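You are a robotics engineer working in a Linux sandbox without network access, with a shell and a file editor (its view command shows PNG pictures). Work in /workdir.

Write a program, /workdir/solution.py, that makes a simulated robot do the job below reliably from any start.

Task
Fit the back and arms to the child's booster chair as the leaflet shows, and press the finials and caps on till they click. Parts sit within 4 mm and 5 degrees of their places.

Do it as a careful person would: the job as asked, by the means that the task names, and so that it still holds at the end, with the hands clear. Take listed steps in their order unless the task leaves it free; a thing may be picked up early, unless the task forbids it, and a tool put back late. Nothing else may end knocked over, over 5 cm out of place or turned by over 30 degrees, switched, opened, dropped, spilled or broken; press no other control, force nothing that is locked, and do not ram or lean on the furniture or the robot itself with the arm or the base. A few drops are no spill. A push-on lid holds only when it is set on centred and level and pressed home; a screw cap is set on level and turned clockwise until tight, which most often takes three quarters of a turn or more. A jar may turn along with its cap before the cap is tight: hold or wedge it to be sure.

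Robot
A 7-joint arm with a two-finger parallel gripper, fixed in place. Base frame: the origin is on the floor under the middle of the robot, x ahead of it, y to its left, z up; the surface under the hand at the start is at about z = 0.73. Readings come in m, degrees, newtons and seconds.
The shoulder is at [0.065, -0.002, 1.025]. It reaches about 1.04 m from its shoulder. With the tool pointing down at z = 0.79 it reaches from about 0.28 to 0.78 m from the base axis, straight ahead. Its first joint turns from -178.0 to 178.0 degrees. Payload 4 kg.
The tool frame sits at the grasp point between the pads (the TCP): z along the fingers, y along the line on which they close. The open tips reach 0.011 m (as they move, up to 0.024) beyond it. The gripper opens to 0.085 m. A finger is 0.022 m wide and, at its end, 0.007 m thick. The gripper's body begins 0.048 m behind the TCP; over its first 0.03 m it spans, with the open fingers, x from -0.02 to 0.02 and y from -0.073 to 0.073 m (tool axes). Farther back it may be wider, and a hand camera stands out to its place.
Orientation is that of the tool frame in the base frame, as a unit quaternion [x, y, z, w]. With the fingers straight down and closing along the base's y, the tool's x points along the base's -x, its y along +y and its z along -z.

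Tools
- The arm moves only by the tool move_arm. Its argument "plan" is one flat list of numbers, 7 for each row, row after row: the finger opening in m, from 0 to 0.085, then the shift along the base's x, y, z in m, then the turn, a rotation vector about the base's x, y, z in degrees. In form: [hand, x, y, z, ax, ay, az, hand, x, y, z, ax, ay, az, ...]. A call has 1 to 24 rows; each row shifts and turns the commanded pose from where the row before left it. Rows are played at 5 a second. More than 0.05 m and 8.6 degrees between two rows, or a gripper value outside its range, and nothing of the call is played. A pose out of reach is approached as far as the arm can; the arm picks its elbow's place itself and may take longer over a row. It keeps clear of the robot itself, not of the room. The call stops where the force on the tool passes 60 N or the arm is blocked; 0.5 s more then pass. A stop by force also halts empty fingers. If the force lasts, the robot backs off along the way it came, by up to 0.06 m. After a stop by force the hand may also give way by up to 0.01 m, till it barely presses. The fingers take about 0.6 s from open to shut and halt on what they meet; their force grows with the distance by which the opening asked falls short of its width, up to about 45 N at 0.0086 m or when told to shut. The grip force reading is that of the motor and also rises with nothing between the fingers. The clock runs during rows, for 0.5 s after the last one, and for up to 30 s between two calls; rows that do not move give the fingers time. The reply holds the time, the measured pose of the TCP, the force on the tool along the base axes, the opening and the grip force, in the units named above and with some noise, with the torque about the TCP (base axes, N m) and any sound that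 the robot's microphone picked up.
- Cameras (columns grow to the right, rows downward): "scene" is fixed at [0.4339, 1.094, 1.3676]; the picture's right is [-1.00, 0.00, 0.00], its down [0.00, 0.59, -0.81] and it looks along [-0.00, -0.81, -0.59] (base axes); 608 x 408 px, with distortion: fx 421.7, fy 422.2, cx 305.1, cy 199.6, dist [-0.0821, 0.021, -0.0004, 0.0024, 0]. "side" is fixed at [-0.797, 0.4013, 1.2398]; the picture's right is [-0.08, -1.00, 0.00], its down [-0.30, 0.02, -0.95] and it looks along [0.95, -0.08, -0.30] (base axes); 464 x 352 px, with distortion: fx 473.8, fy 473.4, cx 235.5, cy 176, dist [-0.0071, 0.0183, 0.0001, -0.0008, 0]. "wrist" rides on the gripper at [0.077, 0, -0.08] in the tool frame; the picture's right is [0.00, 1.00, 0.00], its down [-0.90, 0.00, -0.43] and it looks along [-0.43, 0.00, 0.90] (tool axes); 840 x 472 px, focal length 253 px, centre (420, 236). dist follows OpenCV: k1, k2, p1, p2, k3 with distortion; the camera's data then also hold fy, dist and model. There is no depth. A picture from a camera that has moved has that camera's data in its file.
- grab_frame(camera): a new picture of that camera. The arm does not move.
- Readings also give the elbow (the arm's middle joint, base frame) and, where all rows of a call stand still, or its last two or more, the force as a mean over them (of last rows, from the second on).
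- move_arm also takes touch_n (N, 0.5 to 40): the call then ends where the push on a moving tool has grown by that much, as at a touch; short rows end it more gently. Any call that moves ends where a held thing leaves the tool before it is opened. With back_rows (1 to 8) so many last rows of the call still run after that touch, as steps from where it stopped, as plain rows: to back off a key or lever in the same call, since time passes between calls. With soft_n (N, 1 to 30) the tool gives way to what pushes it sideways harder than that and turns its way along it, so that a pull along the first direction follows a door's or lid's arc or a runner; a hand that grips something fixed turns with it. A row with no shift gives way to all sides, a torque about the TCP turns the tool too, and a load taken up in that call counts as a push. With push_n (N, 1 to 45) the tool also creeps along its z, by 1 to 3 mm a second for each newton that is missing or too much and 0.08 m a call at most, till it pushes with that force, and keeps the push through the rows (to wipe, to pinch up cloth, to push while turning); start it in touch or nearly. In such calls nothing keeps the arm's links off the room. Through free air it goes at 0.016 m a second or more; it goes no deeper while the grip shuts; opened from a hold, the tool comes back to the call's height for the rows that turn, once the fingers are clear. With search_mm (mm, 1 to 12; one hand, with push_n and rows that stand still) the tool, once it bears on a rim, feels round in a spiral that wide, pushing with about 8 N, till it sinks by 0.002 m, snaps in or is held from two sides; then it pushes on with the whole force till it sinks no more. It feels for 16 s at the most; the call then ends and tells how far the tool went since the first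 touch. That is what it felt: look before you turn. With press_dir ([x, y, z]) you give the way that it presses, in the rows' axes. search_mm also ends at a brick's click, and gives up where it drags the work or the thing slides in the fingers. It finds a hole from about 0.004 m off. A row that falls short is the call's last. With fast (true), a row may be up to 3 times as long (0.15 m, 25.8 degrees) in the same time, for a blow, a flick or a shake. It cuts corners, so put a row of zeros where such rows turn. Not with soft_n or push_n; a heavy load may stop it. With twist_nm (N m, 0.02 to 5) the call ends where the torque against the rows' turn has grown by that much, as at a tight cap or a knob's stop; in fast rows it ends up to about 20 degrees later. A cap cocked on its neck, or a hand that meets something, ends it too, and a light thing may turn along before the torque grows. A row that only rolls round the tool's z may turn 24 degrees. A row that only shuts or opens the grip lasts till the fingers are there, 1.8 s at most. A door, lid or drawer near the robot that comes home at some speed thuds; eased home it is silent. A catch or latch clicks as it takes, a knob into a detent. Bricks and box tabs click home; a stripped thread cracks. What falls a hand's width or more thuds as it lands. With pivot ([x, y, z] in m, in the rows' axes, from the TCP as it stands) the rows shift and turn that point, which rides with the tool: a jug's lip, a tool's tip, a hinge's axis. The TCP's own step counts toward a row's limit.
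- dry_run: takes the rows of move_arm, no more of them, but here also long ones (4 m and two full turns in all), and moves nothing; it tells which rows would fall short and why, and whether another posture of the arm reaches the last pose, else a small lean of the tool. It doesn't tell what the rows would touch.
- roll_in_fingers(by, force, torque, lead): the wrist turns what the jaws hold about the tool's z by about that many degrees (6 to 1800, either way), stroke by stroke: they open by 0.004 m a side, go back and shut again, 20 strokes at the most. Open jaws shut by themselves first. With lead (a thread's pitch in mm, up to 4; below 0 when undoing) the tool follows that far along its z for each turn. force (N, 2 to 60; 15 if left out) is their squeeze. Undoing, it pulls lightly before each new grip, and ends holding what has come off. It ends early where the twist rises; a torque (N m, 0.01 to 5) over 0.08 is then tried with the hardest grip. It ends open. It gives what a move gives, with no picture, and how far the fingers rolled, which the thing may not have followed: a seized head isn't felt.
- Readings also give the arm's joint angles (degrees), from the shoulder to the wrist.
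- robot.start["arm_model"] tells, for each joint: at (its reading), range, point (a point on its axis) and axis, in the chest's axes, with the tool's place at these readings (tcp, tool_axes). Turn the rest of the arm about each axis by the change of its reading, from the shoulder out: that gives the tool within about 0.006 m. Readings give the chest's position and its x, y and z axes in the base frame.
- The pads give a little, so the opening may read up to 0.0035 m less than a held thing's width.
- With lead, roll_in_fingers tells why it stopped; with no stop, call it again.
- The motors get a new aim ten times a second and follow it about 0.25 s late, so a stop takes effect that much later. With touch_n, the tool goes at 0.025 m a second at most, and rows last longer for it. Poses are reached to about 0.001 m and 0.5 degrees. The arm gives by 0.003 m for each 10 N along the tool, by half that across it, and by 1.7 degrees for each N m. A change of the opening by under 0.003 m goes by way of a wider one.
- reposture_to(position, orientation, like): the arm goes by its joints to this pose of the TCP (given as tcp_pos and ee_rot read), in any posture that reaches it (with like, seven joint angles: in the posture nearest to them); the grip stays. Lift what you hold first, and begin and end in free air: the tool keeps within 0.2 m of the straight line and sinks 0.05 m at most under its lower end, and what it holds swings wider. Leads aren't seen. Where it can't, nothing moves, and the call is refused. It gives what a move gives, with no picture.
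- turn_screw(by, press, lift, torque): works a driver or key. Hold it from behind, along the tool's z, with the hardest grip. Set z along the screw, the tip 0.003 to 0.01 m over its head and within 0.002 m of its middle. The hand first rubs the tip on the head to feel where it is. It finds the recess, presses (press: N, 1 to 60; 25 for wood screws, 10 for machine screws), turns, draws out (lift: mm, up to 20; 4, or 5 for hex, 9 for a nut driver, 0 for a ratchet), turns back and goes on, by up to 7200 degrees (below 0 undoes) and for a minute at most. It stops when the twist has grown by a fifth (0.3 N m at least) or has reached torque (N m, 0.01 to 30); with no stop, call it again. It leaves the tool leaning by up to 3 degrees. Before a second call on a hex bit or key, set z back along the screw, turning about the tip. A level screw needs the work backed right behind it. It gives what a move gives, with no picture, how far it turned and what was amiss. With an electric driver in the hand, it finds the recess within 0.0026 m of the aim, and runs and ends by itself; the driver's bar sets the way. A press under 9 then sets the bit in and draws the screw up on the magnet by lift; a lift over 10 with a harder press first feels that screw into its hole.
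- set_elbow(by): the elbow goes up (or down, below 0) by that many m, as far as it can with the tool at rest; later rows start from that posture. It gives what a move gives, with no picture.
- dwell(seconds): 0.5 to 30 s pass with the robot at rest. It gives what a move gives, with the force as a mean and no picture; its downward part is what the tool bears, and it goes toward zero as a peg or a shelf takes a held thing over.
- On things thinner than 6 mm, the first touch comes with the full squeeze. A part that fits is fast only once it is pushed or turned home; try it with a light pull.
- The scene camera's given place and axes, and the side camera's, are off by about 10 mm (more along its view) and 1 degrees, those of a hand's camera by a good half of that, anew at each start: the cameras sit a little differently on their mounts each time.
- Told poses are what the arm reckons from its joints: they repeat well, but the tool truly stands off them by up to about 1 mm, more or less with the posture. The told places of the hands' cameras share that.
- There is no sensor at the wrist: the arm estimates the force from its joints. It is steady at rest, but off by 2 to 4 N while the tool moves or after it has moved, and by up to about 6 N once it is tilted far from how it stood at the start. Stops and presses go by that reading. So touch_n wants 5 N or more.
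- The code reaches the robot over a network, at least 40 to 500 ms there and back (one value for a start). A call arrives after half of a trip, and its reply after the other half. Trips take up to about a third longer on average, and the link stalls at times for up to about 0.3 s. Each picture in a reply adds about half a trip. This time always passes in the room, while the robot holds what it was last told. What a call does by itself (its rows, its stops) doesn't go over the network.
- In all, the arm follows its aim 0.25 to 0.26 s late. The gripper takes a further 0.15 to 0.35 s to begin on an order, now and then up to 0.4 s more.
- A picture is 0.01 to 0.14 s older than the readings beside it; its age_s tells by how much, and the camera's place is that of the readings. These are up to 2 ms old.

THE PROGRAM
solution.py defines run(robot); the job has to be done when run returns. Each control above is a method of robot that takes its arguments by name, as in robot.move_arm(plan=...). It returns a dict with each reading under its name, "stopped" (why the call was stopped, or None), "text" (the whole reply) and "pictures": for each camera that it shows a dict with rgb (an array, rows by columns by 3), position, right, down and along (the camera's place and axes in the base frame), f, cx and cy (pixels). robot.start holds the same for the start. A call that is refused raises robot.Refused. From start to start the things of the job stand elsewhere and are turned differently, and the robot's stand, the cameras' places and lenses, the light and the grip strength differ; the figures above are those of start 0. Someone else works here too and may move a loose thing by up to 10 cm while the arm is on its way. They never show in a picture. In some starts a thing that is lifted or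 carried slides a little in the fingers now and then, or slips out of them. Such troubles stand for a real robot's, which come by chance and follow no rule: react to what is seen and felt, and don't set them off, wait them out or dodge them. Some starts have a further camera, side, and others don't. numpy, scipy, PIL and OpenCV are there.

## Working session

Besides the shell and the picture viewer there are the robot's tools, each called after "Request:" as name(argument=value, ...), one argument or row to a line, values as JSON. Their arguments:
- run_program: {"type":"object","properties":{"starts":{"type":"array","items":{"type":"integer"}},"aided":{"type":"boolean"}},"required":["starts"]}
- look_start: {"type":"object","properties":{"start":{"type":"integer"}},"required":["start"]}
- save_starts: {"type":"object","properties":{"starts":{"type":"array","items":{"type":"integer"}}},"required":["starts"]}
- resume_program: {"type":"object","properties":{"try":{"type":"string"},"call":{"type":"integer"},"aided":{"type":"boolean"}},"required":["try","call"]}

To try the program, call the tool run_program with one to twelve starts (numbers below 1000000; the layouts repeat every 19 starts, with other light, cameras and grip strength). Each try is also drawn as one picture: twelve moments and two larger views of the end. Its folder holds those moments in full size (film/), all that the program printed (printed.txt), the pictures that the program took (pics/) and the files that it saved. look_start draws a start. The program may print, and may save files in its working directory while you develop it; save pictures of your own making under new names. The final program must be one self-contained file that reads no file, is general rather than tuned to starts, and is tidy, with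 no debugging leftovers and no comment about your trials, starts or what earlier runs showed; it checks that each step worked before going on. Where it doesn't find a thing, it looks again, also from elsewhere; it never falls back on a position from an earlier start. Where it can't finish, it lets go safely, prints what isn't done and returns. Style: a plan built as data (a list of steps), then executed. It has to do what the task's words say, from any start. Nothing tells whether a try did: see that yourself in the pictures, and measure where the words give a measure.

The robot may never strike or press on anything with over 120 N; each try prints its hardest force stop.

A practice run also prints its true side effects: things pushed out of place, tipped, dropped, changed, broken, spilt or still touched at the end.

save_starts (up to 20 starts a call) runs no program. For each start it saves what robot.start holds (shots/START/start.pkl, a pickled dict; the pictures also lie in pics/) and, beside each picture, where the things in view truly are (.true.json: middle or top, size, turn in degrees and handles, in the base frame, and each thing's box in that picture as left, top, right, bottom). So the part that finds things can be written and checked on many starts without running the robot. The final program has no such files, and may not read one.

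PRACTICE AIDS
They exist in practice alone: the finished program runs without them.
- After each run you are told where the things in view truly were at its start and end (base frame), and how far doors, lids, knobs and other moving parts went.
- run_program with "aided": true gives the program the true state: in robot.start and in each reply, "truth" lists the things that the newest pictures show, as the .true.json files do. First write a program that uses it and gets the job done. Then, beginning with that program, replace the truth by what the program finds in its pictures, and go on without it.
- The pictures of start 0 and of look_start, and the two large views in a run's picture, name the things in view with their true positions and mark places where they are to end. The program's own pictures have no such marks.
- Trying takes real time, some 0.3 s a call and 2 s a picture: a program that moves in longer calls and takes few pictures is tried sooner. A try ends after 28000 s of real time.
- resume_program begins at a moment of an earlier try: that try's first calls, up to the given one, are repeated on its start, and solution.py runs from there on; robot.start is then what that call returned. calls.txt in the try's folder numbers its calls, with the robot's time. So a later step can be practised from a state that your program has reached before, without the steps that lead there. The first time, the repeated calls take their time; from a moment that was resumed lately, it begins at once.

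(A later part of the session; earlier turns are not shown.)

```bash
cd /workdir && cat src/h_job.py
```

```text
# --------------------------------------------------------------------------- the work

# Where the pads meet a part, and how far it may be off along and about the tool's axes there.
PADS = np.array([0, 0, 0.017])
PEG_PLAY = np.array([0.001, 0.001, 0.0004, 1.2, 2.5, 1.0])
BAR_PLAY = np.array([0.0006, 0.0007, 0.0004, 0.5, 1.5, 0.7])
KNOB_PLAY = np.array([0.0007, 0.001, 0.001, 0, 0, 0])
FOOT_PLAY = np.array([0, 0, 0, 0, 2.0, 0])
SWINGS = (2.5, 5, 8, 11, 14, 17, *range(21, 61, 4))

# How high a peg is over its place when its foot bears on the rim of the hole.
ON_RIM = 0.0185

# Places to look from, as polar poses with the bearing counted from the seat's.
OVERVIEW = [(-20, 0.41, 1.08, 0, 15, 0), (-17, 0.55, 1.08, 0, 30, 0),
            (20, 0.55, 1.08, 0, 30, 0), (22, 0.41, 1.08, 0, 15, 0)]
LOOKOUTS = [OVERVIEW + [(0, 0.6, 1.05, -70, 0, 0)],
            [(side, 0.45, 1.03, 0, 0, 0) for side in (50, 25, 0, -20, -38)],
            [(side, 0.7, 1.06, 0, 25, 0) for side in (-22, -8, 8, 24, 40)]]

# Where to try next after a miss: offsets toward the camera and across (m).
PECKS = np.array([(0, 0), (0, 0), (1.5, 0), (-1.5, 0), (0, 1.5), (0, -1.5), (3, 0), (-3, 0),
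                  (2, 2), (-2, -2), (2, -2), (-2, 2)]) * MM


class Fitter:
    def __init__(self, robot):
        self.robot, self.arm, self.world = robot, Arm(robot), World()
        self.kin, self.planner = self.arm.kin, Planner(self.world, self.arm.kin)
        self.hold = self.origin = self.width = None

    @property
    def held(self):
        return next(iter(self.world.guests(self.arm)), None)

    def body(self):
        """The hand and what it holds, as balls in the tool's axes."""
        held = self.held
        return np.vstack([hand_balls(self.arm.gap)] + ([held.place.carry(held.kind.balls)] if held else []))

    def look(self, at_held=False):
        """A picture from the hand; the next move starts from where the hand truly is."""
        arm = self.arm
        arm.aim = arm.pose
        return View(arm.picture(), self.world.mount, arm.pose.carry(hand_balls(arm.gap) if at_held else self.body()))

    def travel(self, goal, opening=None):
        arm, held = self.arm, self.held
        arm.right_wrist()
        opening = arm.opening if opening is None else opening
        body = self.body() if held else np.vstack([self.body(), hand_balls(opening)])
        rows = Route(self.world, self.kin, arm.aim, goal, body, [held]).rows
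        arm.opening = opening
        arm.follow(rows)

    # ---- finding things

    def spot_seat(self):
        """Roughly where the seat is; for as long as no camera shows it, the hand turns to other sides."""
        arm, shoulder = self.arm, self.kin.shoulder
        for side in (None, 0, 40, -40):
            if side is not None:
                arm.face(side)
            found = []
            for name in self.robot.start["pictures"]:
                view = self.look() if name == "wrist" else View(arm.picture(name))
                chart = Chart([view], shoulder, 0.95, 0.008)
                found += chart.search(*SEAT.rests[0][:2], SEAT_TOP, abs(apart(chart.xy, shoulder) - 0.65) < 0.3, 1)
            if found:
                return max(found, key=lambda f: f[0])[1].p
        raise Trouble("the seat was not found")

    def survey(self):
        """Finds the seat, the table round it and all the parts."""
        arm, world, kin = self.arm, self.world, self.kin
        world.forget()
        seat = self.spot_seat()
        out, radius = kin.outward(seat), min(apart(seat, kin.shoulder) - 0.03, 0.61)
        arm.face(out)
        views = []
        arm.opening = 0.0
        for side, *polar in OVERVIEW + [(0, radius, 1.01, -70, 0, 0)]:
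            arm.move(kin.pose([out + side, *polar]))
            views.append(self.look())
        if not (world.find_seat(Chart(views[1:3], seat, 0.2, 0.005)) and world.calibrate(views)):
            raise Trouble("the seat was not found")
        if not world.find_rack(Chart(views, world.seat.pose.p, 0.52, 0.004)):
            raise Trouble("the rack was not found")
        self.chart_ground(views)
        self.travel(kin.pose([out, radius + 0.03, 0.91, 60, 0, 0]), 0.085)
        views.append(self.look())
        world.calibrate(views)
        world.take_stock(views)
        self.chart_ground(views)
        if world.missing():
            self.search(LOOKOUTS[1:])
        world.tidy = False

    def chart_ground(self, views):
        self.world.ground = Ground(views, self.world.things, self.kin.shoulder)
        self.kin.walls = self.world.ground.walls

    def views_from(self, poses):
        """Pictures from those of the poses that the hand can get to."""
        views = []
        for pose in poses:
            if self.kin.slack(pose) > 0 and self.world.clearance(pose.carry(self.body()), [self.held]) > 0.015:
                with suppress(NoWay):
                    self.travel(pose, 0.0)
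                    views.append(self.look())
        return views

    def look_closely(self, thing):
        """Finds the thing anew in views from all sides, or drops it from the list; gives those views."""
        world, thing.unsure = self.world, False
        views = self.views_from(self.planner.viewpoints(thing.middle))
        world.things.remove(thing)
        found = len(views) > 1 and world.find_fallen(thing.kind, views, thing.middle, 0.14, 0.55)
        if found:
            thing.put(found.pose, found.host)
        (world.things if found else world.mirages).append(thing)
        return views

    def search(self, lookouts=LOOKOUTS):
        """Looks over the table again, from more places for as long as a part is missing."""
        world, views = self.world, []
        for polars in lookouts:
            out = self.kin.outward(world.seat.pose.p)
            views = views[-7:] + self.views_from(self.kin.pose(np.add(polars, [out, 0, 0, 0, 0, 0])))
            if views:
                world.take_stock(views)
            for thing in world.spare():
                if thing.unsure:
                    views += self.look_closely(thing)[::2]
            if not world.missing():
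                return

    def check(self, host, view, least=0.15, ignoring=()):
        """Puts the place of the seat or the rack right, if it is in sight; gives its pose as this view has it."""
        fit = self.world.fit_host(host, [view], SETTLED, ignoring=ignoring)
        if fit.count < 12:
            return host.pose
        if fit.support < least * (1 if host.kind is SEAT else 0.7):
            raise Trouble(f"the {host.kind.name} is not where it was")
        host.put(Pose.flat(at_height(fit.pose.p, host.pose.p[2]), fit.pose.yaw))
        return fit.pose

    # ---- taking and setting down

    def approach(self, thing, grasp, opening):
        """Brings the open hand over the thing, looks where it is now and comes down to the grasp."""
        arm, world = self.arm, self.world
        tool = thing.pose * grasp
        over = max(max(thing.bounds()[1][2], CUSHION_TOP) + 0.012 + fingertip(opening) - tool.p[2], 0.025)
        self.travel(tool.raised(over), opening)
        view = self.look()
        if thing.host:
            self.check(thing.host, view, 0.3)
        fit = world.follow(thing, [view])
        if not thing.host and (fit.support < 0.4 or apart(fit.pose(thing.kind.middle), thing.middle) > 0.02):
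            raise Trouble(f"the {thing.kind.name} is not where it was")
        thing.put(fit.pose, thing.host)
        tool = fit.pose * grasp
        arm.move(tool.raised(over - 0.004), step=0.01)
        if arm.feel(tool, newtons=9.0, step=0.005) and arm.pose.p[2] > tool.p[2] + 0.003:
            raise Trouble(f"the hand met something on its way to the {thing.kind.name}")
        if thing.kind in BARS and world.has_slid(thing, self.look()):
            raise Trouble(f"the {thing.kind.name} has moved along its length")

    def take(self, choice):
        arm, thing = self.arm, choice.thing
        if thing is self.held:
            return
        thing.unsure = True
        self.approach(thing, choice.grasp, choice.grip.opening)
        arm.grip(0.0)
        if abs(arm.gap - choice.grip.width) > 0.0035:
            raise Trouble(f"the {thing.kind.name} is not between the fingers")
        aimed, self.origin = thing.pose * choice.grasp, Choice(0, thing, thing.pose, host=thing.host)
        off = np.r_[arm.pose.local(aimed.p), turn_between(arm.pose.R, aimed.R) @ arm.pose.R] * [1, 0, 1, 0, 1, 0]
        thing.put(arm.pose.nudged(off) * choice.hold.inverse(), arm)
        self.hold, self.width, arm.held_by = thing.place, arm.gap, choice.grip
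        thing.unsure, self.world.mirages = False, []
        arm.move(arm.aim.raised(0.04), step=0.014)
        if abs(arm.gap - choice.grip.width) > 0.0035:
            arm.feel(arm.aim.raised(-0.04))
            arm.grip(choice.grip.opening)
            raise Trouble(f"the {thing.kind.name} slid in the fingers")

    def let_go(self, pose, host):
        """Opens the fingers and lifts the hand clear of the part, which is then at this pose."""
        arm, held = self.arm, self.held
        held.put(pose, host)
        arm.grip(arm.gap + 0.018)
        arm.rise(max(held.bounds()[1][2] + 0.008 + fingertip(arm.opening) - arm.aim.p[2], 0.03))

    def set_down(self, choice):
        """Sets the held part down on the table, or into a place on its host."""
        thing, host = self.held, choice.host
        tool = choice.target * thing.place.inverse()
        self.travel(tool.raised(thing.kind.stages[0] if host else 0.03))
        if host:
            place, clicks = host.pose.inverse() * choice.target, self.arm.clicks
            self.lower(host, place)
            self.press(host, place, clicks)
        else:
            self.arm.feel(tool.raised(-0.003))
            self.let_go(choice.target, None)

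    def shove(self, choice):
        """Moves a thing over the table, with two fingers hooked behind it or by a handle."""
        arm, thing, hook = self.arm, choice.thing, choice.grip
        shift = choice.target.p - thing.pose.p
        self.approach(thing, choice.grasp, hook.opening)
        start, slack = arm.aim, (0.002 if hook.handle else 0.008) * unit(shift)
        hooked = start.shifted(slack).raised(-hook.sink)
        if hook.handle:
            arm.grip(0.0)
        arm.feel(hooked, hooked.shifted(shift), newtons=35.0, step=0.005)
        thing.put(thing.pose.shifted((arm.pose.p - hooked.p) * [1, 1, 0]))
        arm.feel(Pose(at_height(arm.aim.p - slack, start.p[2] + 0.006 * (not hook.handle)), start.R), newtons=30.0)
        arm.grip(hook.opening)
        arm.rise(0.045)
        self.search()

    def rearrange(self, thing, target, ghosts=()):
        """Moves a part to where it is handier for its way to the target, and clear of the ghosts; False if it can't."""
        picks = self.planner.picks(thing, rough=True)
        with self.world.imagining(ghosts):
            choice = self.planner.parking(thing, picks, target)
        if choice.cost < np.inf:
            self.take(choice)
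            self.set_down(choice)
        elif self.held:
            self.set_down(self.origin)
        elif thing.kind is ARMREST and (choice := self.planner.drawing(thing, 0.1)).cost < np.inf:
            self.shove(choice)
        else:
            return False
        return True

    def unblock(self, thing):
        """Moves another part away from one that the hand can't get at; False if it can't."""
        other, keep_clear = self.planner.blocker(thing), Thing(SEAT, Pose(at_height(thing.middle, SEAT_TOP)))
        return other is not None and self.rearrange(other, self.world.seat.pose * first_place(other.kind), [keep_clear])

    def shift(self, plan):
        """Carries out the shove that plan gives, after clearing the seat's way; False if there is none."""
        for _ in range(8):
            choice = plan()
            if choice.cost == np.inf:
                return False
            thing = self.planner.in_way(choice.target) if choice.thing.kind is SEAT else None
            if thing is None:
                self.shove(choice)
                return True
            ghosts = self.planner.trail(choice.target)
            ghosts += [Thing(kind, choice.target * place) for kind, place in CHAIR if kind not in KNOBS]
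            if not self.rearrange(thing, choice.target * first_place(thing.kind), ghosts):
                return False
        return False

    def free(self, thing):
        """Shifts a part that the hand can't get at, or the seat beside it; False if it can't."""
        planner, seat = self.planner, self.world.seat
        if planner.access(thing) < np.inf:
            return False
        behind_seat = apart(thing.middle, self.kin.shoulder) > apart(seat.pose.p, self.kin.shoulder) + 0.1
        if self.shift(lambda: planner.freeing(thing)):
            return True
        return behind_seat and self.shift(lambda: planner.drawing(seat, 0.06))

    def draw_seat(self):
        """Draws the seat nearer if some of its places are out of reach; False if it is left where it is."""
        length = self.planner.too_far()
        return length > 0 and self.shift(lambda: self.planner.drawing(self.world.seat, length + 0.015))

    def draw_seat_near(self):
        for _ in range(4):
            if not self.draw_seat():
                return

    def lay_out(self):
        """Moves the parts that the hand could not get at once the chair has grown beside them."""
        world, seat = self.world, self.world.seat
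        for _ in range(10):
            for thing in [t for t in world.spare() if t.host is None]:
                first = [kind for kind, _ in CHAIR].index(thing.kind)
                ghosts = [Thing(kind, seat.pose * place) for kind, place in CHAIR[:first + thing.kind.round + 1]
                          if kind is not thing.kind]
                with world.imagining(ghosts, [t for t in world.spare() if t.kind in [kind for kind, _ in CHAIR[:first]]]):
                    handy = any(costs.min() < 9 for _, costs, *_ in self.planner.picks(thing, rough=True))
                if not handy and (self.rearrange(thing, seat.pose * CHAIR[first][1], ghosts) or self.free(thing)):
                    break
            else:
                return

    # ---- fitting

    def tool_for(self, pose):
        """The tool pose that brings the held part to this pose; a round one keeps its spin and a slight lean."""
        held = self.held
        now = self.arm.aim * held.place
        if held.kind.round:
            foot = held.kind.solids[0].z[0] * UP
            R = now.R if now.lean < 1.5 else turn_onto(now.R[:, 2], pose.R[:, 2]) @ now.R
            pose = Pose(pose(foot) - R @ foot, R)
        return pose * held.place.inverse()

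    def check_held(self, view, floor, widest, slides):
        """Puts right how the part sits in the fingers: it may have swung by up to widest, or slid down as in slides."""
        held, kind, tool = self.held, self.held.kind, self.arm.pose
        play = PEG_PLAY if kind in PEGS else KNOB_PLAY if kind in KNOBS else BAR_PLAY
        pads, hiders, swung = tool * Pose(PADS), self.world.hiders(held), turn_between(self.hold.R, held.place.R)[1]
        shade = 1.0 if kind in PEGS else 0.5

        def rated(slide, swing):
            guess = (tool * self.hold.turned(turn([0, swung + swing, 0]), PADS)).raised(-slide)
            doubt = np.maximum(play, [0, 0, 0.0025, 0, 0, 0]) if slide else play
            fit = Fit(kind.in_hand, guess, [view], doubt, 0.003, hiders, floor, frame=pads, shade=shade)
            unlikely = 7 if slide else 3 + abs(swing) / 5 if swing else 0
            return (fit.support - 0.35) * fit.count - unlikely, fit, slide

        swings = [side * swing for swing in SWINGS for side in (1, -1) if swing <= widest and kind not in KNOBS]
        guesses = [rated(slide, 0) for slide in (0, *slides)] + [rated(0, swing) for swing in swings]
        _, fit, slide = max(guesses, key=lambda guess: guess[0])
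        if fit.support > 0.25:
            held.put(fit.pose, self.arm)
            self.hold = held.place if slide else self.hold
        if kind in PEGS and held.pose.p[2] > floor + 0.02:
            foot = Fit(Outline(Foot(kind.solids[0])), held.pose, [view], FOOT_PLAY, 0.004, hiders, frame=pads)
            held.put(foot.pose, self.arm)
        return fit

    def note_slide(self, length):
        self.held.put(self.held.pose.raised(-length), self.arm)
        self.hold, self.width = self.held.place, self.arm.gap

    def sight(self, host, place, widest, slides=(), least=0.15):
        """Looks at the host and the held part; gives the part's target and how high its highest end is over it."""
        if off_walls(self.kin.walls, np.array(self.arm.reply["elbow"])) < 0.14:
            self.arm.raise_elbow()
        view, held = self.look(at_held=True), self.held
        target = self.check(host, view, least) * place
        self.check_held(view, target.p[2] + 0.002, widest, slides)
        points = held.kind.balls[:, :3]
        return target, (held.pose(points) - target(points))[:, 2].max()

    def lower(self, host, place):
        """Brings the held part down into its place on the host, lining it up stage by stage."""
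        arm, held, peg = self.arm, self.held, self.held.kind in PEGS
        stages, stage, lowest, pecks = [*held.kind.stages, -0.006, -0.02], 0, len(held.kind.stages) - 1, list(PECKS)
        if held.kind is SPINDLE and not arm.held_by.rough:
            self.note_slide((self.width - arm.gap) / SPINDLE_TAPER)
        clicks, tilt, may_droop = arm.clicks, arm.aim.R[2, 2], self.origin.target.lean > 45
        target, lift = self.sight(host, place, 60 if may_droop else 8, held.kind.slides, 0.3)
        while pecks:
            aside = turn([0, 0, bearing(arm.aim.R[:, 1]) + 90]) @ [*pecks[0], 0]
            over, under = (self.tool_for(target.shifted(aside).raised(height)) for height in stages[stage:stage + 2])
            if over.R[2, 2] > tilt + 0.25 or self.kin.joints(over)[5] < 8:
                break
            touched = arm.feel(over, over, under, newtons=9.0, step=0.003) or arm.pose.p[2] > under.p[2] + 0.003
            if arm.clicks > clicks and held.kind in KNOBS:
                return
            slid = held.pose.p[2] - target.p[2] - ON_RIM
            if touched and peg and slid > 0.004:
                self.note_slide(slid)
                stage = lowest
            target, lift = self.sight(host, place, 8 if peg and (touched or stage < lowest) else 30)
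            if touched and lift < (0.012 if peg or held.kind is ARMREST else 0.005):
                return
            if not touched and stage <= lowest and lift < stages[stage + 1] + 0.005:
                stage += 1
                continue
            stage, pecks = min(stage, lowest), pecks[1:]
            lifted = [held.pose.raised(0.003)] if peg else []
            lifted += [target.raised(lift + 0.003), target.raised(max(stages[stage], lift + 0.003))]
            arm.feel(*map(self.tool_for, lifted), newtons=15.0)
            target, lift = self.sight(host, place, 8)
        arm.feel(self.tool_for(target.raised(stages[0])), newtons=15.0)
        raise Trouble(f"the {held.kind.name} does not go into its place")

    def press(self, host, place, clicks):
        """Presses the held part home and lets go; a knob that has not clicked by then is pressed with the shut fingers."""
        arm, thing = self.arm, self.held
        for newtons in (10.0, 18.0):
            arm.feel(arm.aim.raised(-0.006), newtons=newtons, step=0.002)
            if thing.kind not in KNOBS or arm.clicks > clicks:
                return self.let_go(host.pose * place, host)
        self.let_go(host.pose * place, host)
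        self.push_home(thing)

    def push_home(self, thing):
        """Presses a part that sits at its place with the shut fingers."""
        arm, tool, clicks = self.arm, self.planner.pressing(thing), self.arm.clicks
        thing.unsure = True
        self.travel(tool.raised(0.025), 0.0)
        arm.feel(tool.raised(-0.025), newtons=35.0 if thing.kind in KNOBS else 12.0)
        arm.rise(tool.p[2] + 0.03 - arm.aim.p[2])
        clicked_before = clicks > sum(t.fitted for t in self.world.things if t.kind in KNOBS)
        if thing.kind in KNOBS and arm.clicks == clicks and not clicked_before:
            raise Trouble(f"the {thing.kind.name} did not click")

    def sits(self, thing, views, least):
        """Whether the views show the part within the allowed bounds of its place on the seat."""
        seat = self.world.fit_host(self.world.seat, views, SETTLED, ignoring=[thing]).pose
        fit, target = self.world.fit(thing, views, SEATED if len(views) == 1 else FALLEN, 0.004, 0.5), seat * thing.place
        off = norm(fit.pose(thing.kind.middle) - target(thing.kind.middle))
        return fit.score > least and off < 0.004 and fit.pose.lean < 4

    def verify(self, thing):
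        """Checks that the part sits in its place, from more sides if one look leaves that open."""
        views, thing.unsure = [self.look()], True
        self.check(self.world.seat, views[0], ignoring=[thing])
        if not self.sits(thing, views, 0.6):
            views += self.views_from(self.planner.viewpoints(thing.middle)[:4])
            if not self.sits(thing, views, 0.42):
                raise Trouble(f"the {thing.kind.name} does not sit in its place")
        thing.fitted, thing.unsure = True, False

    def fetch(self, kind, place):
        """Takes a part of this kind so that it can be brought to its place; one that is out of the rack goes first."""
        world, planner = self.world, self.planner
        for limit in range(20, 80, 10):
            target = world.seat.pose * place
            spare = sorted(world.spare(kind), key=lambda t: apart(t.middle, self.kin.shoulder))
            for things in [[self.held]] if self.held else [[t for t in spare if t.host is not world.rack], spare]:
                choice = cheapest(planner.direct(thing, target) for thing in things)
                if choice.cost < limit:
                    self.take(choice)
                    return choice._replace(host=world.seat)
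                if things and not self.held and self.draw_seat():
                    break
                if any(self.rearrange(t, target) for t in things) or any(self.unblock(t) or self.free(t) for t in things):
                    break
            else:
                break
        raise Trouble(f"there is no way to bring the {kind.name} to its place" if spare else f"no {kind.name} was found")

    def fit(self, kind, place):
        """Fits a part of this kind at its place on the seat."""
        seat = self.world.seat
        thing = self.world.standing_at(seat.pose * place)
        if thing and thing.kind is kind and thing.host is seat:
            thing.put(seat.pose * place, seat)
            self.push_home(thing)
        else:
            choice = self.fetch(kind, place)
            thing = choice.thing
            self.set_down(choice)
        self.verify(thing)

    def finish(self):
        """Lifts the hand clear and checks all parts once more."""
        world = self.world
        views = self.views_from(self.kin.pose(np.add(OVERVIEW[::-1], [self.kin.outward(world.seat.pose.p), 0, 0, 0, 0, 0])))
        if not views:
            raise Trouble("there is no way to a place to look from")
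        for thing in world.guests(world.seat):
            fit = world.fit(thing, views, SEATED, 0.004, 0.5)
            if fit.score < 0.35 and fit.count > 150:
                raise Trouble(f"the {thing.kind.name} at {thing.place.p[0] / MM:.0f} mm is not seen in its place")

    # ---- after trouble

    def back_off(self):
        """Lifts the hand out of the work; unless it still holds a part, it opens first."""
        arm, held = self.arm, self.held
        if not arm.held_by:
            arm.grip(arm.opening or min(arm.gap + 0.018, 0.085))
        if held and not arm.held_by:
            self.world.lost_at, held.unsure = held.middle, True
            held.put(self.origin.target, self.origin.host)
        rises = [rise for rise in (0.0, 0.03, 0.06, 0.09) if not rise or self.kin.slack(arm.aim.raised(rise)) > 0]
        arm.rise(rises[-1])

    def recover(self):
        """Takes stock anew; a bar is put back first, as the camera can't always tell where the fingers hold it."""
        self.back_off()
        if self.held and not self.held.kind.round:
            with suppress(NoWay):
                self.set_down(self.origin)
        if not self.world.tidy:
            self.search()

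    def give_up(self):
        """Puts a held part back and lifts the hand."""
        with suppress(Trouble, self.robot.Refused):
            self.back_off()
            if self.held:
                self.set_down(self.origin._replace(host=None))


Step = namedtuple("Step", "words action arguments", defaults=[()])
PLAN = [Step("find the parts", Fitter.survey),
        Step("draw the seat within reach", Fitter.draw_seat_near),
        Step("lay the parts out within reach", Fitter.lay_out),
        *[Step(f"fit the {kind.name} at {place.p[0] / MM:.0f} mm", Fitter.fit, (kind, place)) for kind, place in CHAIR],
        Step("look the chair over", Fitter.finish)]
TRIES = 8


def attempt(fitter, step):
    """Carries out a step, taking stock anew after each failure; False if it can't be done."""
    for count in range(TRIES):
        try:
            fitter.planner.unrest = 2.0 * count
            if count:
                fitter.recover()
            step.action(fitter, *step.arguments)
            return True
        except (Trouble, fitter.robot.Refused) as trouble:
            print(f"Trying to {step.words}: {trouble}.")
    return False


def run(robot):
    fitter = Fitter(robot)
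    for done, step in enumerate(PLAN):
        if not attempt(fitter, step):
            fitter.give_up()
            print("Not done:", "; ".join(left.words for left in PLAN[done:]))
            return
    print("The chair is put together.")
```

```bash
cd /workdir && cat src/f_world.py
```

```text
# --------------------------------------------------------------------------- what is where

SLIDE = np.array([0.006, 0.006, 0, 0, 0, 3.0])
SETTLED = np.array([0.004, 0.004, 0.0007, 0.15, 0.15, 2.0])
LEANING = np.array([0.0003, 0.0003, 0.0005, 1.0, 1.0, 0])
SEATED = np.array([0.002, 0.002, 0.001, 1.5, 1.5, 1.5])
FALLEN = np.array([0.004, 0.004, 0.003, 3.0, 3.0, 3.0])
ROLLED = np.array([0.004, 0.004, 0.0007, 0, 0, 15.0])


class Thing:
    """A part; one that sits in or on a host moves with it. An unsure one is to be looked at closely."""

    def __init__(self, kind, pose, host=None):
        self.kind, self.fitted, self.unsure = kind, False, False
        self.put(pose, host)

    def put(self, pose, host=None):
        self.host, self.place = host, host.pose.inverse() * pose if host else pose

    @property
    def pose(self):
        return self.host.pose * self.place if self.host else self.place

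    @property
    def balls(self):
        return self.pose.carry(self.kind.balls)

    @property
    def middle(self):
        return self.pose(self.kind.middle)

    @property
    def stands(self):
        """Whether it is a turned part on end, which a spin leaves alike."""
        return self.kind.round and abs(self.pose.R[2, 2]) > 0.7

    @property
    def level(self):
        """Its own axes; for a turned part that lies, axes on the table with x along it."""
        return Pose.flat(at_height(self.middle, TABLE), bearing(self.pose.R[:, 2])) if self.kind.round else self.pose

    def bounds(self, margin=0.0):
        balls = self.balls
        return (balls[:, :3] - balls[:, 3:]).min(0) - margin, (balls[:, :3] + balls[:, 3:]).max(0) + margin

    def distance(self, points):
        return self.kind.distance(self.pose.local(points))


class Assembly:
    """A host with the parts that stand on it, as one shape in its axes; of the loose pegs in the rack, only the feet."""

    def __init__(self, host, parts):
        self.members, self.found = [(host.kind, Pose())] + [(part.kind, part.place) for part in parts], {}
        self.height = 0.04 if host.kind is RACK else np.inf

    def edges(self, eye):
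        key = next((seen for seen in self.found if norm(eye - seen) < 0.02), tuple(eye))
        if key not in self.found:
            found = []
            for kind, place in self.members:
                points, normals, tints = kind.edges(place.local(eye))
                others = [at.carry(other.balls) for other, at in self.members[1:] if at is not place] + [np.zeros((0, 4))]
                points = place(points)
                lowest = 0.002 if kind.grips else -np.inf
                keep = ~behind(np.vstack(others), eye, points) & (points[:, 2] > lowest) & (points[:, 2] < self.height)
                found.append((points[keep], normals[keep] @ place.R.T, tints[keep]))
            self.found[key] = [np.vstack(column) for column in zip(*found)]
        return self.found[key]


class Ground:
    """The table: its edges, the low clutter on it, and what stands in the way beyond the work."""

    def __init__(self, views, things, shoulder):
        seat = things[0].pose.p
        self.chart = chart = Chart(views, seat, 0.7, 0.004)
        stack, middle = chart.stack(chart.points(TABLE)), chart.layer(TABLE + 0.01)
        known = np.min([t.distance(chart.points(TABLE + 0.005)) for t in things], axis=0)
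        plain = (stack.mean(-1) > -0.9) & (stack @ RED < 0.3)
        pale, offset = np.where(plain, stack @ PALE, np.inf).min(0), chart.xy - seat[:2]
        seen = np.isfinite(pale)
        pale = np.clip(pale - np.median(pale[seen & (norm(offset) < 0.25)]), 0, 0.3) * (known > 0.02)

        def border(angle, cells):
            """The sharpest end of the wood across this direction, as (sharpness, angle, distance)."""
            bins = np.clip(offset[cells] @ heading(angle)[:2] / chart.cell + 0.5, 0, 170).astype(int)
            profile = np.bincount(bins, pale[cells], 171) / (np.bincount(bins, minlength=171) + 5)
            step = np.correlate(profile, np.array([-1, -1, -1, -3, -3, -3, 3, 3, 3, 1, 1, 1]) / 12)[20:]
            return step.max(), angle, (step.argmax() + 25.5) * chart.cell

        near = seen & (norm(offset) < 0.5)
        _, facing, depth = max(border(bearing(shoulder - seat) + a, near) for a in np.arange(-50, 50, 1.0))
        inland, self.walls = depth - offset @ heading(facing)[:2], np.zeros((0, 3))
        strip = seen & (inland > 0.01) & (inland < 0.4)
        for side in (-90, 90):
            _, angle, length = border(facing + side, strip)
            within = length - offset @ heading(angle)[:2]
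            if (pale[strip & (within < -0.01)] > 0.1).mean() > 0.85:
                self.walls = np.vstack([self.walls, at_height(heading(angle), length + seat @ heading(angle))])
        walled = off_walls(self.walls, chart.xy)
        on_table, shade = (inland > 0.01) & (walled > 0.01) & (known > 0.012), middle.mean(-1)
        dark = shade - cv2.medianBlur(np.uint8(np.clip(100 * shade + 128, 0, 255)), 75) / 100 + 1.28 < -0.3
        brown = (abs(middle @ RED - 0.17) < 0.12) & (pale < 0.29)
        clutter = self.patches(on_table & dark & brown, 2, 0.012) & (known > 0.022)
        foreign = self.patches(on_table & seen & (pale > 0.17) & (shade > -0.5) & (inland > 0.1) & ~clutter, 6, 0.008)
        out = chart.xy - shoulder[:2]
        radius, sector, begins = norm(out), (bearing(out) + 180).astype(int), np.full(361, np.inf)
        np.minimum.at(begins, sector[foreign], radius[foreign])
        self.clutter, self.beyond = self.signed(clutter), self.signed(radius >= begins[sector])
        self.edge, self.shoulder = np.float32(np.min([inland, walled, self.beyond], axis=0)), shoulder

    def patches(self, cells, spur, area):
        """The large patches that these cells form, with gaps filled in and specks and spurs left out."""
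        cells, filled = cells.astype(np.uint8), np.zeros(cells.shape, np.uint8)
        for operation, radius in ((cv2.MORPH_OPEN, 1), (cv2.MORPH_CLOSE, 7), (cv2.MORPH_OPEN, spur)):
            cells = cv2.morphologyEx(cells, operation, disc(radius))
        for contour in cv2.findContours(cells, cv2.RETR_EXTERNAL, cv2.CHAIN_APPROX_SIMPLE)[0]:
            if cv2.contourArea(contour) * self.chart.cell ** 2 > area:
                cv2.fillPoly(filled, [contour], 1)
        return filled > 0

    def signed(self, cells):
        """Distance to these cells, below zero within them."""
        outside, inside = (cv2.distanceTransform(m.astype(np.uint8), cv2.DIST_L2, 5) for m in (~cells, cells))
        return (np.minimum(outside, 250) - inside - np.sign(outside - inside) / 2) * np.float32(self.chart.cell)

    def distance(self, points):
        """How far these places are from all that; what stands beyond the work, as the leaflet does, leans back."""
        wall, clutter = off_walls(self.walls, points), self.chart.read(self.clutter, points)
        height, outward = points[..., 2] - TABLE, unit(points[..., :2] - self.shoulder[:2])
        beyond = self.chart.read(self.beyond, points[..., :2] - 0.45 * (height[..., None] - 0.02) * outward)
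        return np.min([wall, beyond, height, np.hypot(np.maximum(clutter, 0), np.maximum(height - 0.02, 0))], axis=0)

    def inland(self, points):
        """How far these places are from the table's edge and from clutter."""
        return np.minimum(self.chart.read(self.edge, points), self.chart.read(self.clutter, points))


class World:
    """What is known of the table and the things on it; while it is tidy, all parts lie as they were laid out."""

    def __init__(self):
        self.forget()

    def forget(self):
        self.things, self.mirages, self.mount, self.tidy = [], [], np.zeros(6), True
        self.seat = self.rack = self.ground = self.lost_at = None

    def all(self, kind):
        return [t for t in self.things if t.kind is kind]

    def guests(self, host):
        return [t for t in self.things if t.host is host]

    def spare(self, kind=None):
        """The parts that are still to be fitted."""
        return [t for t in self.things if t.kind.grips and not t.fitted and kind in (None, t.kind)]

    def standing_at(self, pose):
        return next((t for t in self.things if t.kind.grips and norm(t.pose.p - pose.p) < 0.008), None)

    @contextmanager
    def imagining(self, more=(), less=()):
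        real = self.things
        self.things = [t for t in (*real, *more) if t not in less]
        try:
            yield
        finally:
            self.things = real

    def gaps(self, balls, gaps, ignoring):
        points = balls[..., :3]
        for thing in self.things:
            if thing not in ignoring:
                low, high = thing.bounds(0.09)
                near = ((points > low) & (points < high)).all(-1)
                gaps[near] = np.minimum(gaps[near], thing.distance(points[near]))
        return np.minimum((gaps - balls[..., 3]).min(-1), 0.04)

    def clearance(self, balls, ignoring=()):
        """The least gap between the balls (last axis but one) and anything else."""
        return self.gaps(balls, self.ground.distance(balls[..., :3]), ignoring)

    def room(self, balls, ignoring=()):
        """The same for balls that lie on the table, with its edge counted in."""
        return self.gaps(balls, self.ground.inland(balls[..., :3]), ignoring)

    def floor(self, points):
        """The height of the table, the rack or the seat under these places."""
        heights = np.full(points.shape[:-1], TABLE)
        for thing, slab in ((self.rack, RACK.solids[0]), (self.seat, PLANK), (self.seat, CUSHION)):
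            over = (abs(thing.pose.local(points) - slab.middle)[..., :2] < slab.half[:2] + 0.002).all(-1)
            heights[over] = thing.pose.p[2] + slab.middle[2] + slab.half[2] + 0.001
        return heights

    def hiders(self, *ignoring):
        return np.vstack([t.balls for t in self.things if t not in ignoring] + [np.zeros((0, 4))])

    def fit(self, thing, views, doubt=None, reach=0.006, shade=None):
        """Unless told otherwise, a loose thing may have slid, and one that stands in a hole may lean."""
        kind, pose = thing.kind, thing.pose
        doubt = (LEANING if thing.host else SLIDE) if doubt is None else doubt
        shade = 0.5 * (kind in PEGS and thing.host is not self.rack) if shade is None else shade
        sunk = kind in PEGS and thing.host is not None
        return Fit(kind, pose, views, doubt * np.r_[np.ones(5), not thing.stands], reach, self.hiders(thing, thing.host),
                   pose.p[2] + 0.002 if sunk else 0.0, frame=pose if thing.host else Pose(thing.middle), shade=shade)

    def follow(self, thing, views, reach=0.006):
        """The same for a part that may have moved; a bar whose ends don't show is sought along its length."""
        fit = self.fit(thing, views, reach=reach)
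        if thing.kind not in BARS or thing.host or fit.ends > 0.3:
            return fit
        with self.imagining(less=[thing]):
            other = self.fit(self.slid(thing, views, fit.pose), views, reach=reach)
        return other if other.ends > 0.4 and other.score > fit.score + 0.2 else fit

    def has_slid(self, thing, view):
        """Whether the view shows a bar better at another place along its length."""
        with self.imagining(less=[thing]):
            here = self.fit(thing, [view])
            there = self.fit(self.slid(thing, [view], here.pose), [view])
        best = there if there.support + there.score > here.support + here.score + 0.25 else here
        return apart(best.pose.p, thing.pose.p) > 0.006

    def fit_host(self, host, views, doubt=SLIDE, reach=0.005, ignoring=()):
        """The pose of the seat or the rack, by the parts on it as well."""
        parts = [t for t in self.guests(host) if t not in ignoring]
        return Fit(Assembly(host, parts), host.pose, views, doubt, reach, self.hiders(host, *parts))

    def find_seat(self, chart):
        fits = []
        for _, cushion in chart.search(*SEAT.rests[0][:2], SEAT_TOP, most=2):
            for quarter in range(4):
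                guess = cushion.nudged([0, 0, 0, 0, 0, 90 * quarter]).nudged([0, 0.018, 0, 0, 0, 0])
                fits.append(Fit(SEAT, guess, chart.views, 2 * SLIDE, 0.012, mount=None if self.mount.any() else self.mount))
                for view in chart.views:
                    view.pose = view.told.nudged(self.mount)
        best = max(fits, key=lambda fit: fit.support, default=None)
        if best is None or best.support < 0.5:
            return False
        if self.seat is None:
            self.seat = Thing(SEAT, best.pose)
            self.things.append(self.seat)
        self.seat.put(best.pose)
        return True

    def calibrate(self, views):
        """Puts the wrist camera's place right, so that all views agree on the seat."""
        for reach in (0.015, 0.005):
            fit = Fit(SEAT, self.seat.pose, views, 2 * SLIDE, reach, mount=self.mount)
            self.mount = fit.mount
            self.seat.put(fit.pose)
        return fit.support > 0.6

    def find_rack(self, chart):
        """Finds the rack by its holes and the pegs that still stand in them."""
        if self.rack is None:
            self.rack = Thing(RACK, Pose())
            self.things += [self.rack] + [Thing(kind, place, self.rack) for kind, place in RACK_HOLES]
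        before, fits = self.rack.pose, []
        signs = rack_signs([self.standing_at(before * place) for _, place in RACK_HOLES])
        off_seat = self.seat.distance(chart.points(RACK_TOP)) > 0.03
        for _, guess in [(0, before)] + chart.search(signs, 360, RACK_TOP, off_seat, 3):
            self.rack.put(guess)
            fits.append(self.fit_host(self.rack, chart.views, reach=0.008))
        best = max(fits, key=lambda fit: (fit.support - 0.35) * fit.count)
        self.rack.put(best.pose if best.support > 0.35 else before)
        return best.support > 0.35

    def settle(self, thing, views):
        """Slides a loose thing, or leans one that stands in a hole, to where the views show it best; gives the score."""
        kind, pose, steps = thing.kind, thing.pose, np.linspace(-1, 1, 15)
        yaws = (0,) if thing.host or kind in KNOBS or thing.stands else (-3, -1.5, 0, 1.5, 3)
        x, y, yaw = (v.ravel() for v in np.meshgrid(steps, steps, yaws))
        if thing.host:
            moves, pivot = Pose(np.zeros((len(x), 3)), hand(0, 4.5 * x, 4.5 * y) @ DOWN), Pose(pose.p - 0.01 * UP)
        else:
            moves, pivot = Pose.flat(np.column_stack([x, y, 0 * x]) * 0.014, yaw), Pose(thing.middle)
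        poses, hidden = pivot * moves * (pivot.inverse() * pose), self.hiders(thing, thing.host)
        clear = np.vstack([view.rate(kind, pose, poses, hidden, 0.0) for view in views])
        scores = clear.sum(0) / (len(clear) + 20)
        thing.put(poses[scores.argmax()], thing.host)
        return scores.max()

    def vacant(self, points, gap):
        on_table = self.ground.chart.read(self.ground.edge, points) > -0.02
        return on_table & (np.min([t.distance(points) for t in self.things], axis=0) > gap)

    def free_holes(self, kind, exact=False):
        """The places in the rack and on the seat that would take a part of this kind, as (host, pose)."""
        takers = [kind] if exact or kind not in PEGS else PEGS if kind is SPINDLE else [BACK_POST, ARM_POST]
        places = [(host, host.pose * place) for host, holes in ((self.rack, RACK_HOLES), (self.seat, CHAIR))
                  for other, place in holes if other in takers]
        return [(host, pose) for host, pose in places if not self.standing_at(pose)]

    def find_loose(self, kind, chart):
        """One more part of this kind that lies on the table as it should; None if there is none."""
        places, rest = chart.points(TABLE + 0.012), kind.rests[0]
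        allowed = self.vacant(places, 0.008) & (self.ground.inland(places) > -0.012)
        guesses = chart.search(rest.signs, rest.period, TABLE, allowed, 16 if kind in KNOBS else 8)
        things = [Thing(kind, pose) for _, guess in guesses for pose in rest.ways(guess)]
        things.sort(key=lambda thing: -self.settle(thing, chart.views))
        fits = [self.fit(thing, chart.views, reach=0.003) for thing in things[:3]]
        best = max(fits, key=lambda fit: fit.support, default=None)
        return Thing(kind, best.pose) if best and best.support > 0.68 else None

    def knob_landings(self, kind, rest, chart):
        """Where the chart may show a knob that rests so, on the table, the rack or the seat."""
        found = []
        for z in (TABLE, RACK_TOP, SEAT_TOP, CUSHION_TOP):
            places = chart.points(z + 0.01)
            level = abs(self.floor(places) - z) < 0.005
            allowed = level & self.vacant(places, 0.003) & (self.ground.inland(places) > -0.012)
            found += [Thing(kind, pose * rest.pose) for _, pose in chart.search(rest.signs, 0, z, allowed, 10)]
        found.sort(key=lambda thing: -self.settle(thing, chart.views))
        return [Thing(kind, way) for thing in found[:3] for way in rest.ways(thing.pose * rest.pose.inverse())]

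    def landings(self, kind, rest, chart):
        """Where the chart may show a long part that rests so, at any height and slope."""
        found, best = [], []
        for z in np.linspace(TABLE, CUSHION_TOP, 6):
            places = chart.points(z + 0.01)
            allowed = self.vacant(places, 0.0) & (self.ground.inland(places) > -0.012)
            found += [chart.climb(rest.signs, pose) for _, pose in chart.search(rest.signs, rest.period, z, allowed, 4)]
        for _, pose in sorted(found, key=lambda f: -f[0]):
            has_room = self.vacant((pose * rest.pose)(kind.balls[:, :3]), 0.0).mean() > 0.7
            if has_room and all(norm(pose.p - other.p) > 0.015 for other in best):
                best.append(pose)
        things = [Thing(kind, way) for pose in best[:5] for way in rest.ways(pose)]
        things.sort(key=lambda thing: -self.settle(thing, chart.views))
        return things[:4] + [self.slid(thing, chart.views) for thing in things[:4]]

    def leanings(self, kind, chart):
        """Where the chart's views may show a peg at any slope, as it leans on the chair or the rack."""
        known, random = self.hiders(self.seat, self.rack) + [0, 0, 0, 0.001], np.random.default_rng(0)
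        images = [view.ridges(known, self.ground) for view in chart.views]
        half, places = np.ptp(kind.balls[:, 2]) / 2, chart.points(TABLE)

        def shown(points):
            return sum(view.sample(image, view.pixels(points)) for view, image in zip(chart.views, images))

        def rated(lines):
            points = lines[:, :1] + np.linspace(-half, half, 25)[:, None] * unit(lines[:, 1:])
            return np.where(points[..., 2] > self.floor(points), shown(points), -1).mean(1)

        near = np.minimum(self.seat.distance(places), self.rack.distance(places)) < 0.12
        near &= self.ground.inland(places) > 0
        points = (places[near][:, None] + np.outer(np.arange(0.005, 0.2, 0.005), UP)).reshape(-1, 3)
        points = points[np.argsort(-shown(points))[:9000]]
        points = points[self.vacant(points, 0.002) & (points[:, 2] > self.floor(points))][:2000]
        if not len(points):
            return []
        a, b = random.choice(points, (2, 50000))
        lines = np.stack([(a + b) / 2, half * unit(b - a)], 1)[abs(norm(a - b) / half - 1.3) < 0.7][:6000]
        scores, things = rated(lines), []
        while len(things) < 8 and scores.max(initial=0) > 0:
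            best = lines[scores.argmax()]
            for spread in (0.006, 0.004, 0.003, 0.002, 0.001):
                jitter, slide = random.normal(size=(200, 2, 3)), random.normal(size=(200, 1, 1))
                tries = best + spread * (jitter + slide * [3 * unit(best[1]), 0 * UP])
                best = tries[np.argsort(-rated(tries))[:8]].mean(0)
            scores[(norm(np.cross(lines[:, 0] - best[0], unit(best[1]))) < 0.03) | (scores == scores.max())] = 0
            for R in (turn_onto(UP, side * unit(best[1])) for side in (1, -1)):
                things.append(self.slid(Thing(kind, Pose(best[0] - R @ kind.middle, R)), chart.views))
        return things

    def standings(self, kind, views, near):
        """Where the views may show a peg that stands on its end near this place."""
        def stood(p):
            return Pose(at_height(p, self.floor(p[None])[0] - 0.001 - kind.solids[0].z[0]))

        steps = np.linspace(-0.056, 0.056, 5)
        things = [Thing(kind, stood(near + [x, y, 0])) for x in steps for y in steps]
        things.sort(key=lambda thing: -self.settle(thing, views))
        return [Thing(kind, stood(thing.pose.p)) for thing in things if self.vacant(thing.middle, 0.008)][:2]

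    def slid(self, thing, views, pose=None):
        """A long thing like this one, at the place along its length where its ends show best."""
        pose = pose or self.fit(thing, views, FALLEN, 0.004, 0.5).pose
        way, hidden = pose.R[:, 2 if thing.kind.round else 0], self.hiders()
        poses = [pose.shifted(way * length) for length in np.arange(-0.1, 0.1, 0.005)]
        clear = [np.concatenate([view.match(thing.kind, pose, 0.002, hidden, 0.0, 0.0)[3] for view in views])
                 for pose in poses]
        return Thing(thing.kind, poses[np.argmax([(found - 0.45).sum() for found in clear])])

    def mirage(self, kind, pose):
        """Whether a close look has already shown that there is no such part at this pose."""
        return any(other.kind is kind and norm(other.middle - pose(kind.middle)) < 0.025 for other in self.mirages)

    def find_fallen(self, kind, views, middle, half, least):
        """One more part of this kind near the middle, however it has come to rest; None if none has the least support."""
        hidden, lost_here = self.hiders() * [1, 1, 1, 0.9], self.lost_at is not None and apart(self.lost_at, middle) < half
        charts = [Chart(views, middle, half, 0.004, hidden)]
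        things = [Thing(kind, pose, host) for host, pose in self.free_holes(kind) if apart(pose.p, middle) < half]
        for thing in things:
            self.settle(thing, views)
        if kind in PEGS:
            things += self.leanings(kind, charts[0]) + (self.standings(kind, views, self.lost_at) if lost_here else [])
        if kind in BARS and lost_here and half > 0.2:
            charts.append(Chart(views, self.lost_at, 0.14, 0.004, hidden))
        for rest, chart in product(kind.rests, charts):
            things += (self.knob_landings if kind in KNOBS else self.landings)(kind, rest, chart)
        doubt = ROLLED if kind in KNOBS else FALLEN
        fits = [(self.fit(thing, views, None if thing.host else doubt, 0.004, 0.5), thing) for thing in things]
        found = [(fit, thing) for fit, thing in fits if fit.support > least and not self.mirage(kind, fit.pose)]
        if not found:
            return None
        fit, thing = max(found, key=lambda f: max((f[0].support - 0.55) * f[0].count, f[0].support - 0.55))
        thing.put(fit.pose, thing.host)
        thing.unsure = True
        return thing

    def missing(self):
        kinds = [kind for kind, _ in CHAIR]
        return [kind for kind in (RAIL, ARMREST, *KNOBS, *PEGS) for _ in range(kinds.count(kind) - len(self.all(kind)))]

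    def take_stock(self, views):
        """Checks all that may have moved against these views, and looks for the parts that are missing."""
        chart = Chart(views, self.seat.pose.p, 0.52, 0.004)
        fit = self.fit(self.seat, views, 2 * SLIDE, 0.008)
        if fit.support > 0.6 or not self.find_seat(chart):
            if fit.support < 0.4:
                raise Trouble("the seat was not found")
            self.seat.put(fit.pose)
        self.find_rack(chart)
        for thing in self.spare():
            if thing.host in (None, self.rack, self.seat):
                self.settle(thing, views)
                fit = self.follow(thing, views, 0.003)
                thing.put(fit.pose, thing.host)
                if fit.support < (0.35 if thing.host else 0.6) and fit.count > 30:
                    self.things.remove(thing)
        for kind in self.missing():
            thing = self.find_loose(kind, chart) if self.tidy and kind not in PEGS else None
            self.things += filter(None, [thing or self.find_fallen(kind, views, self.seat.pose.p, 0.52, 0.45)])
```

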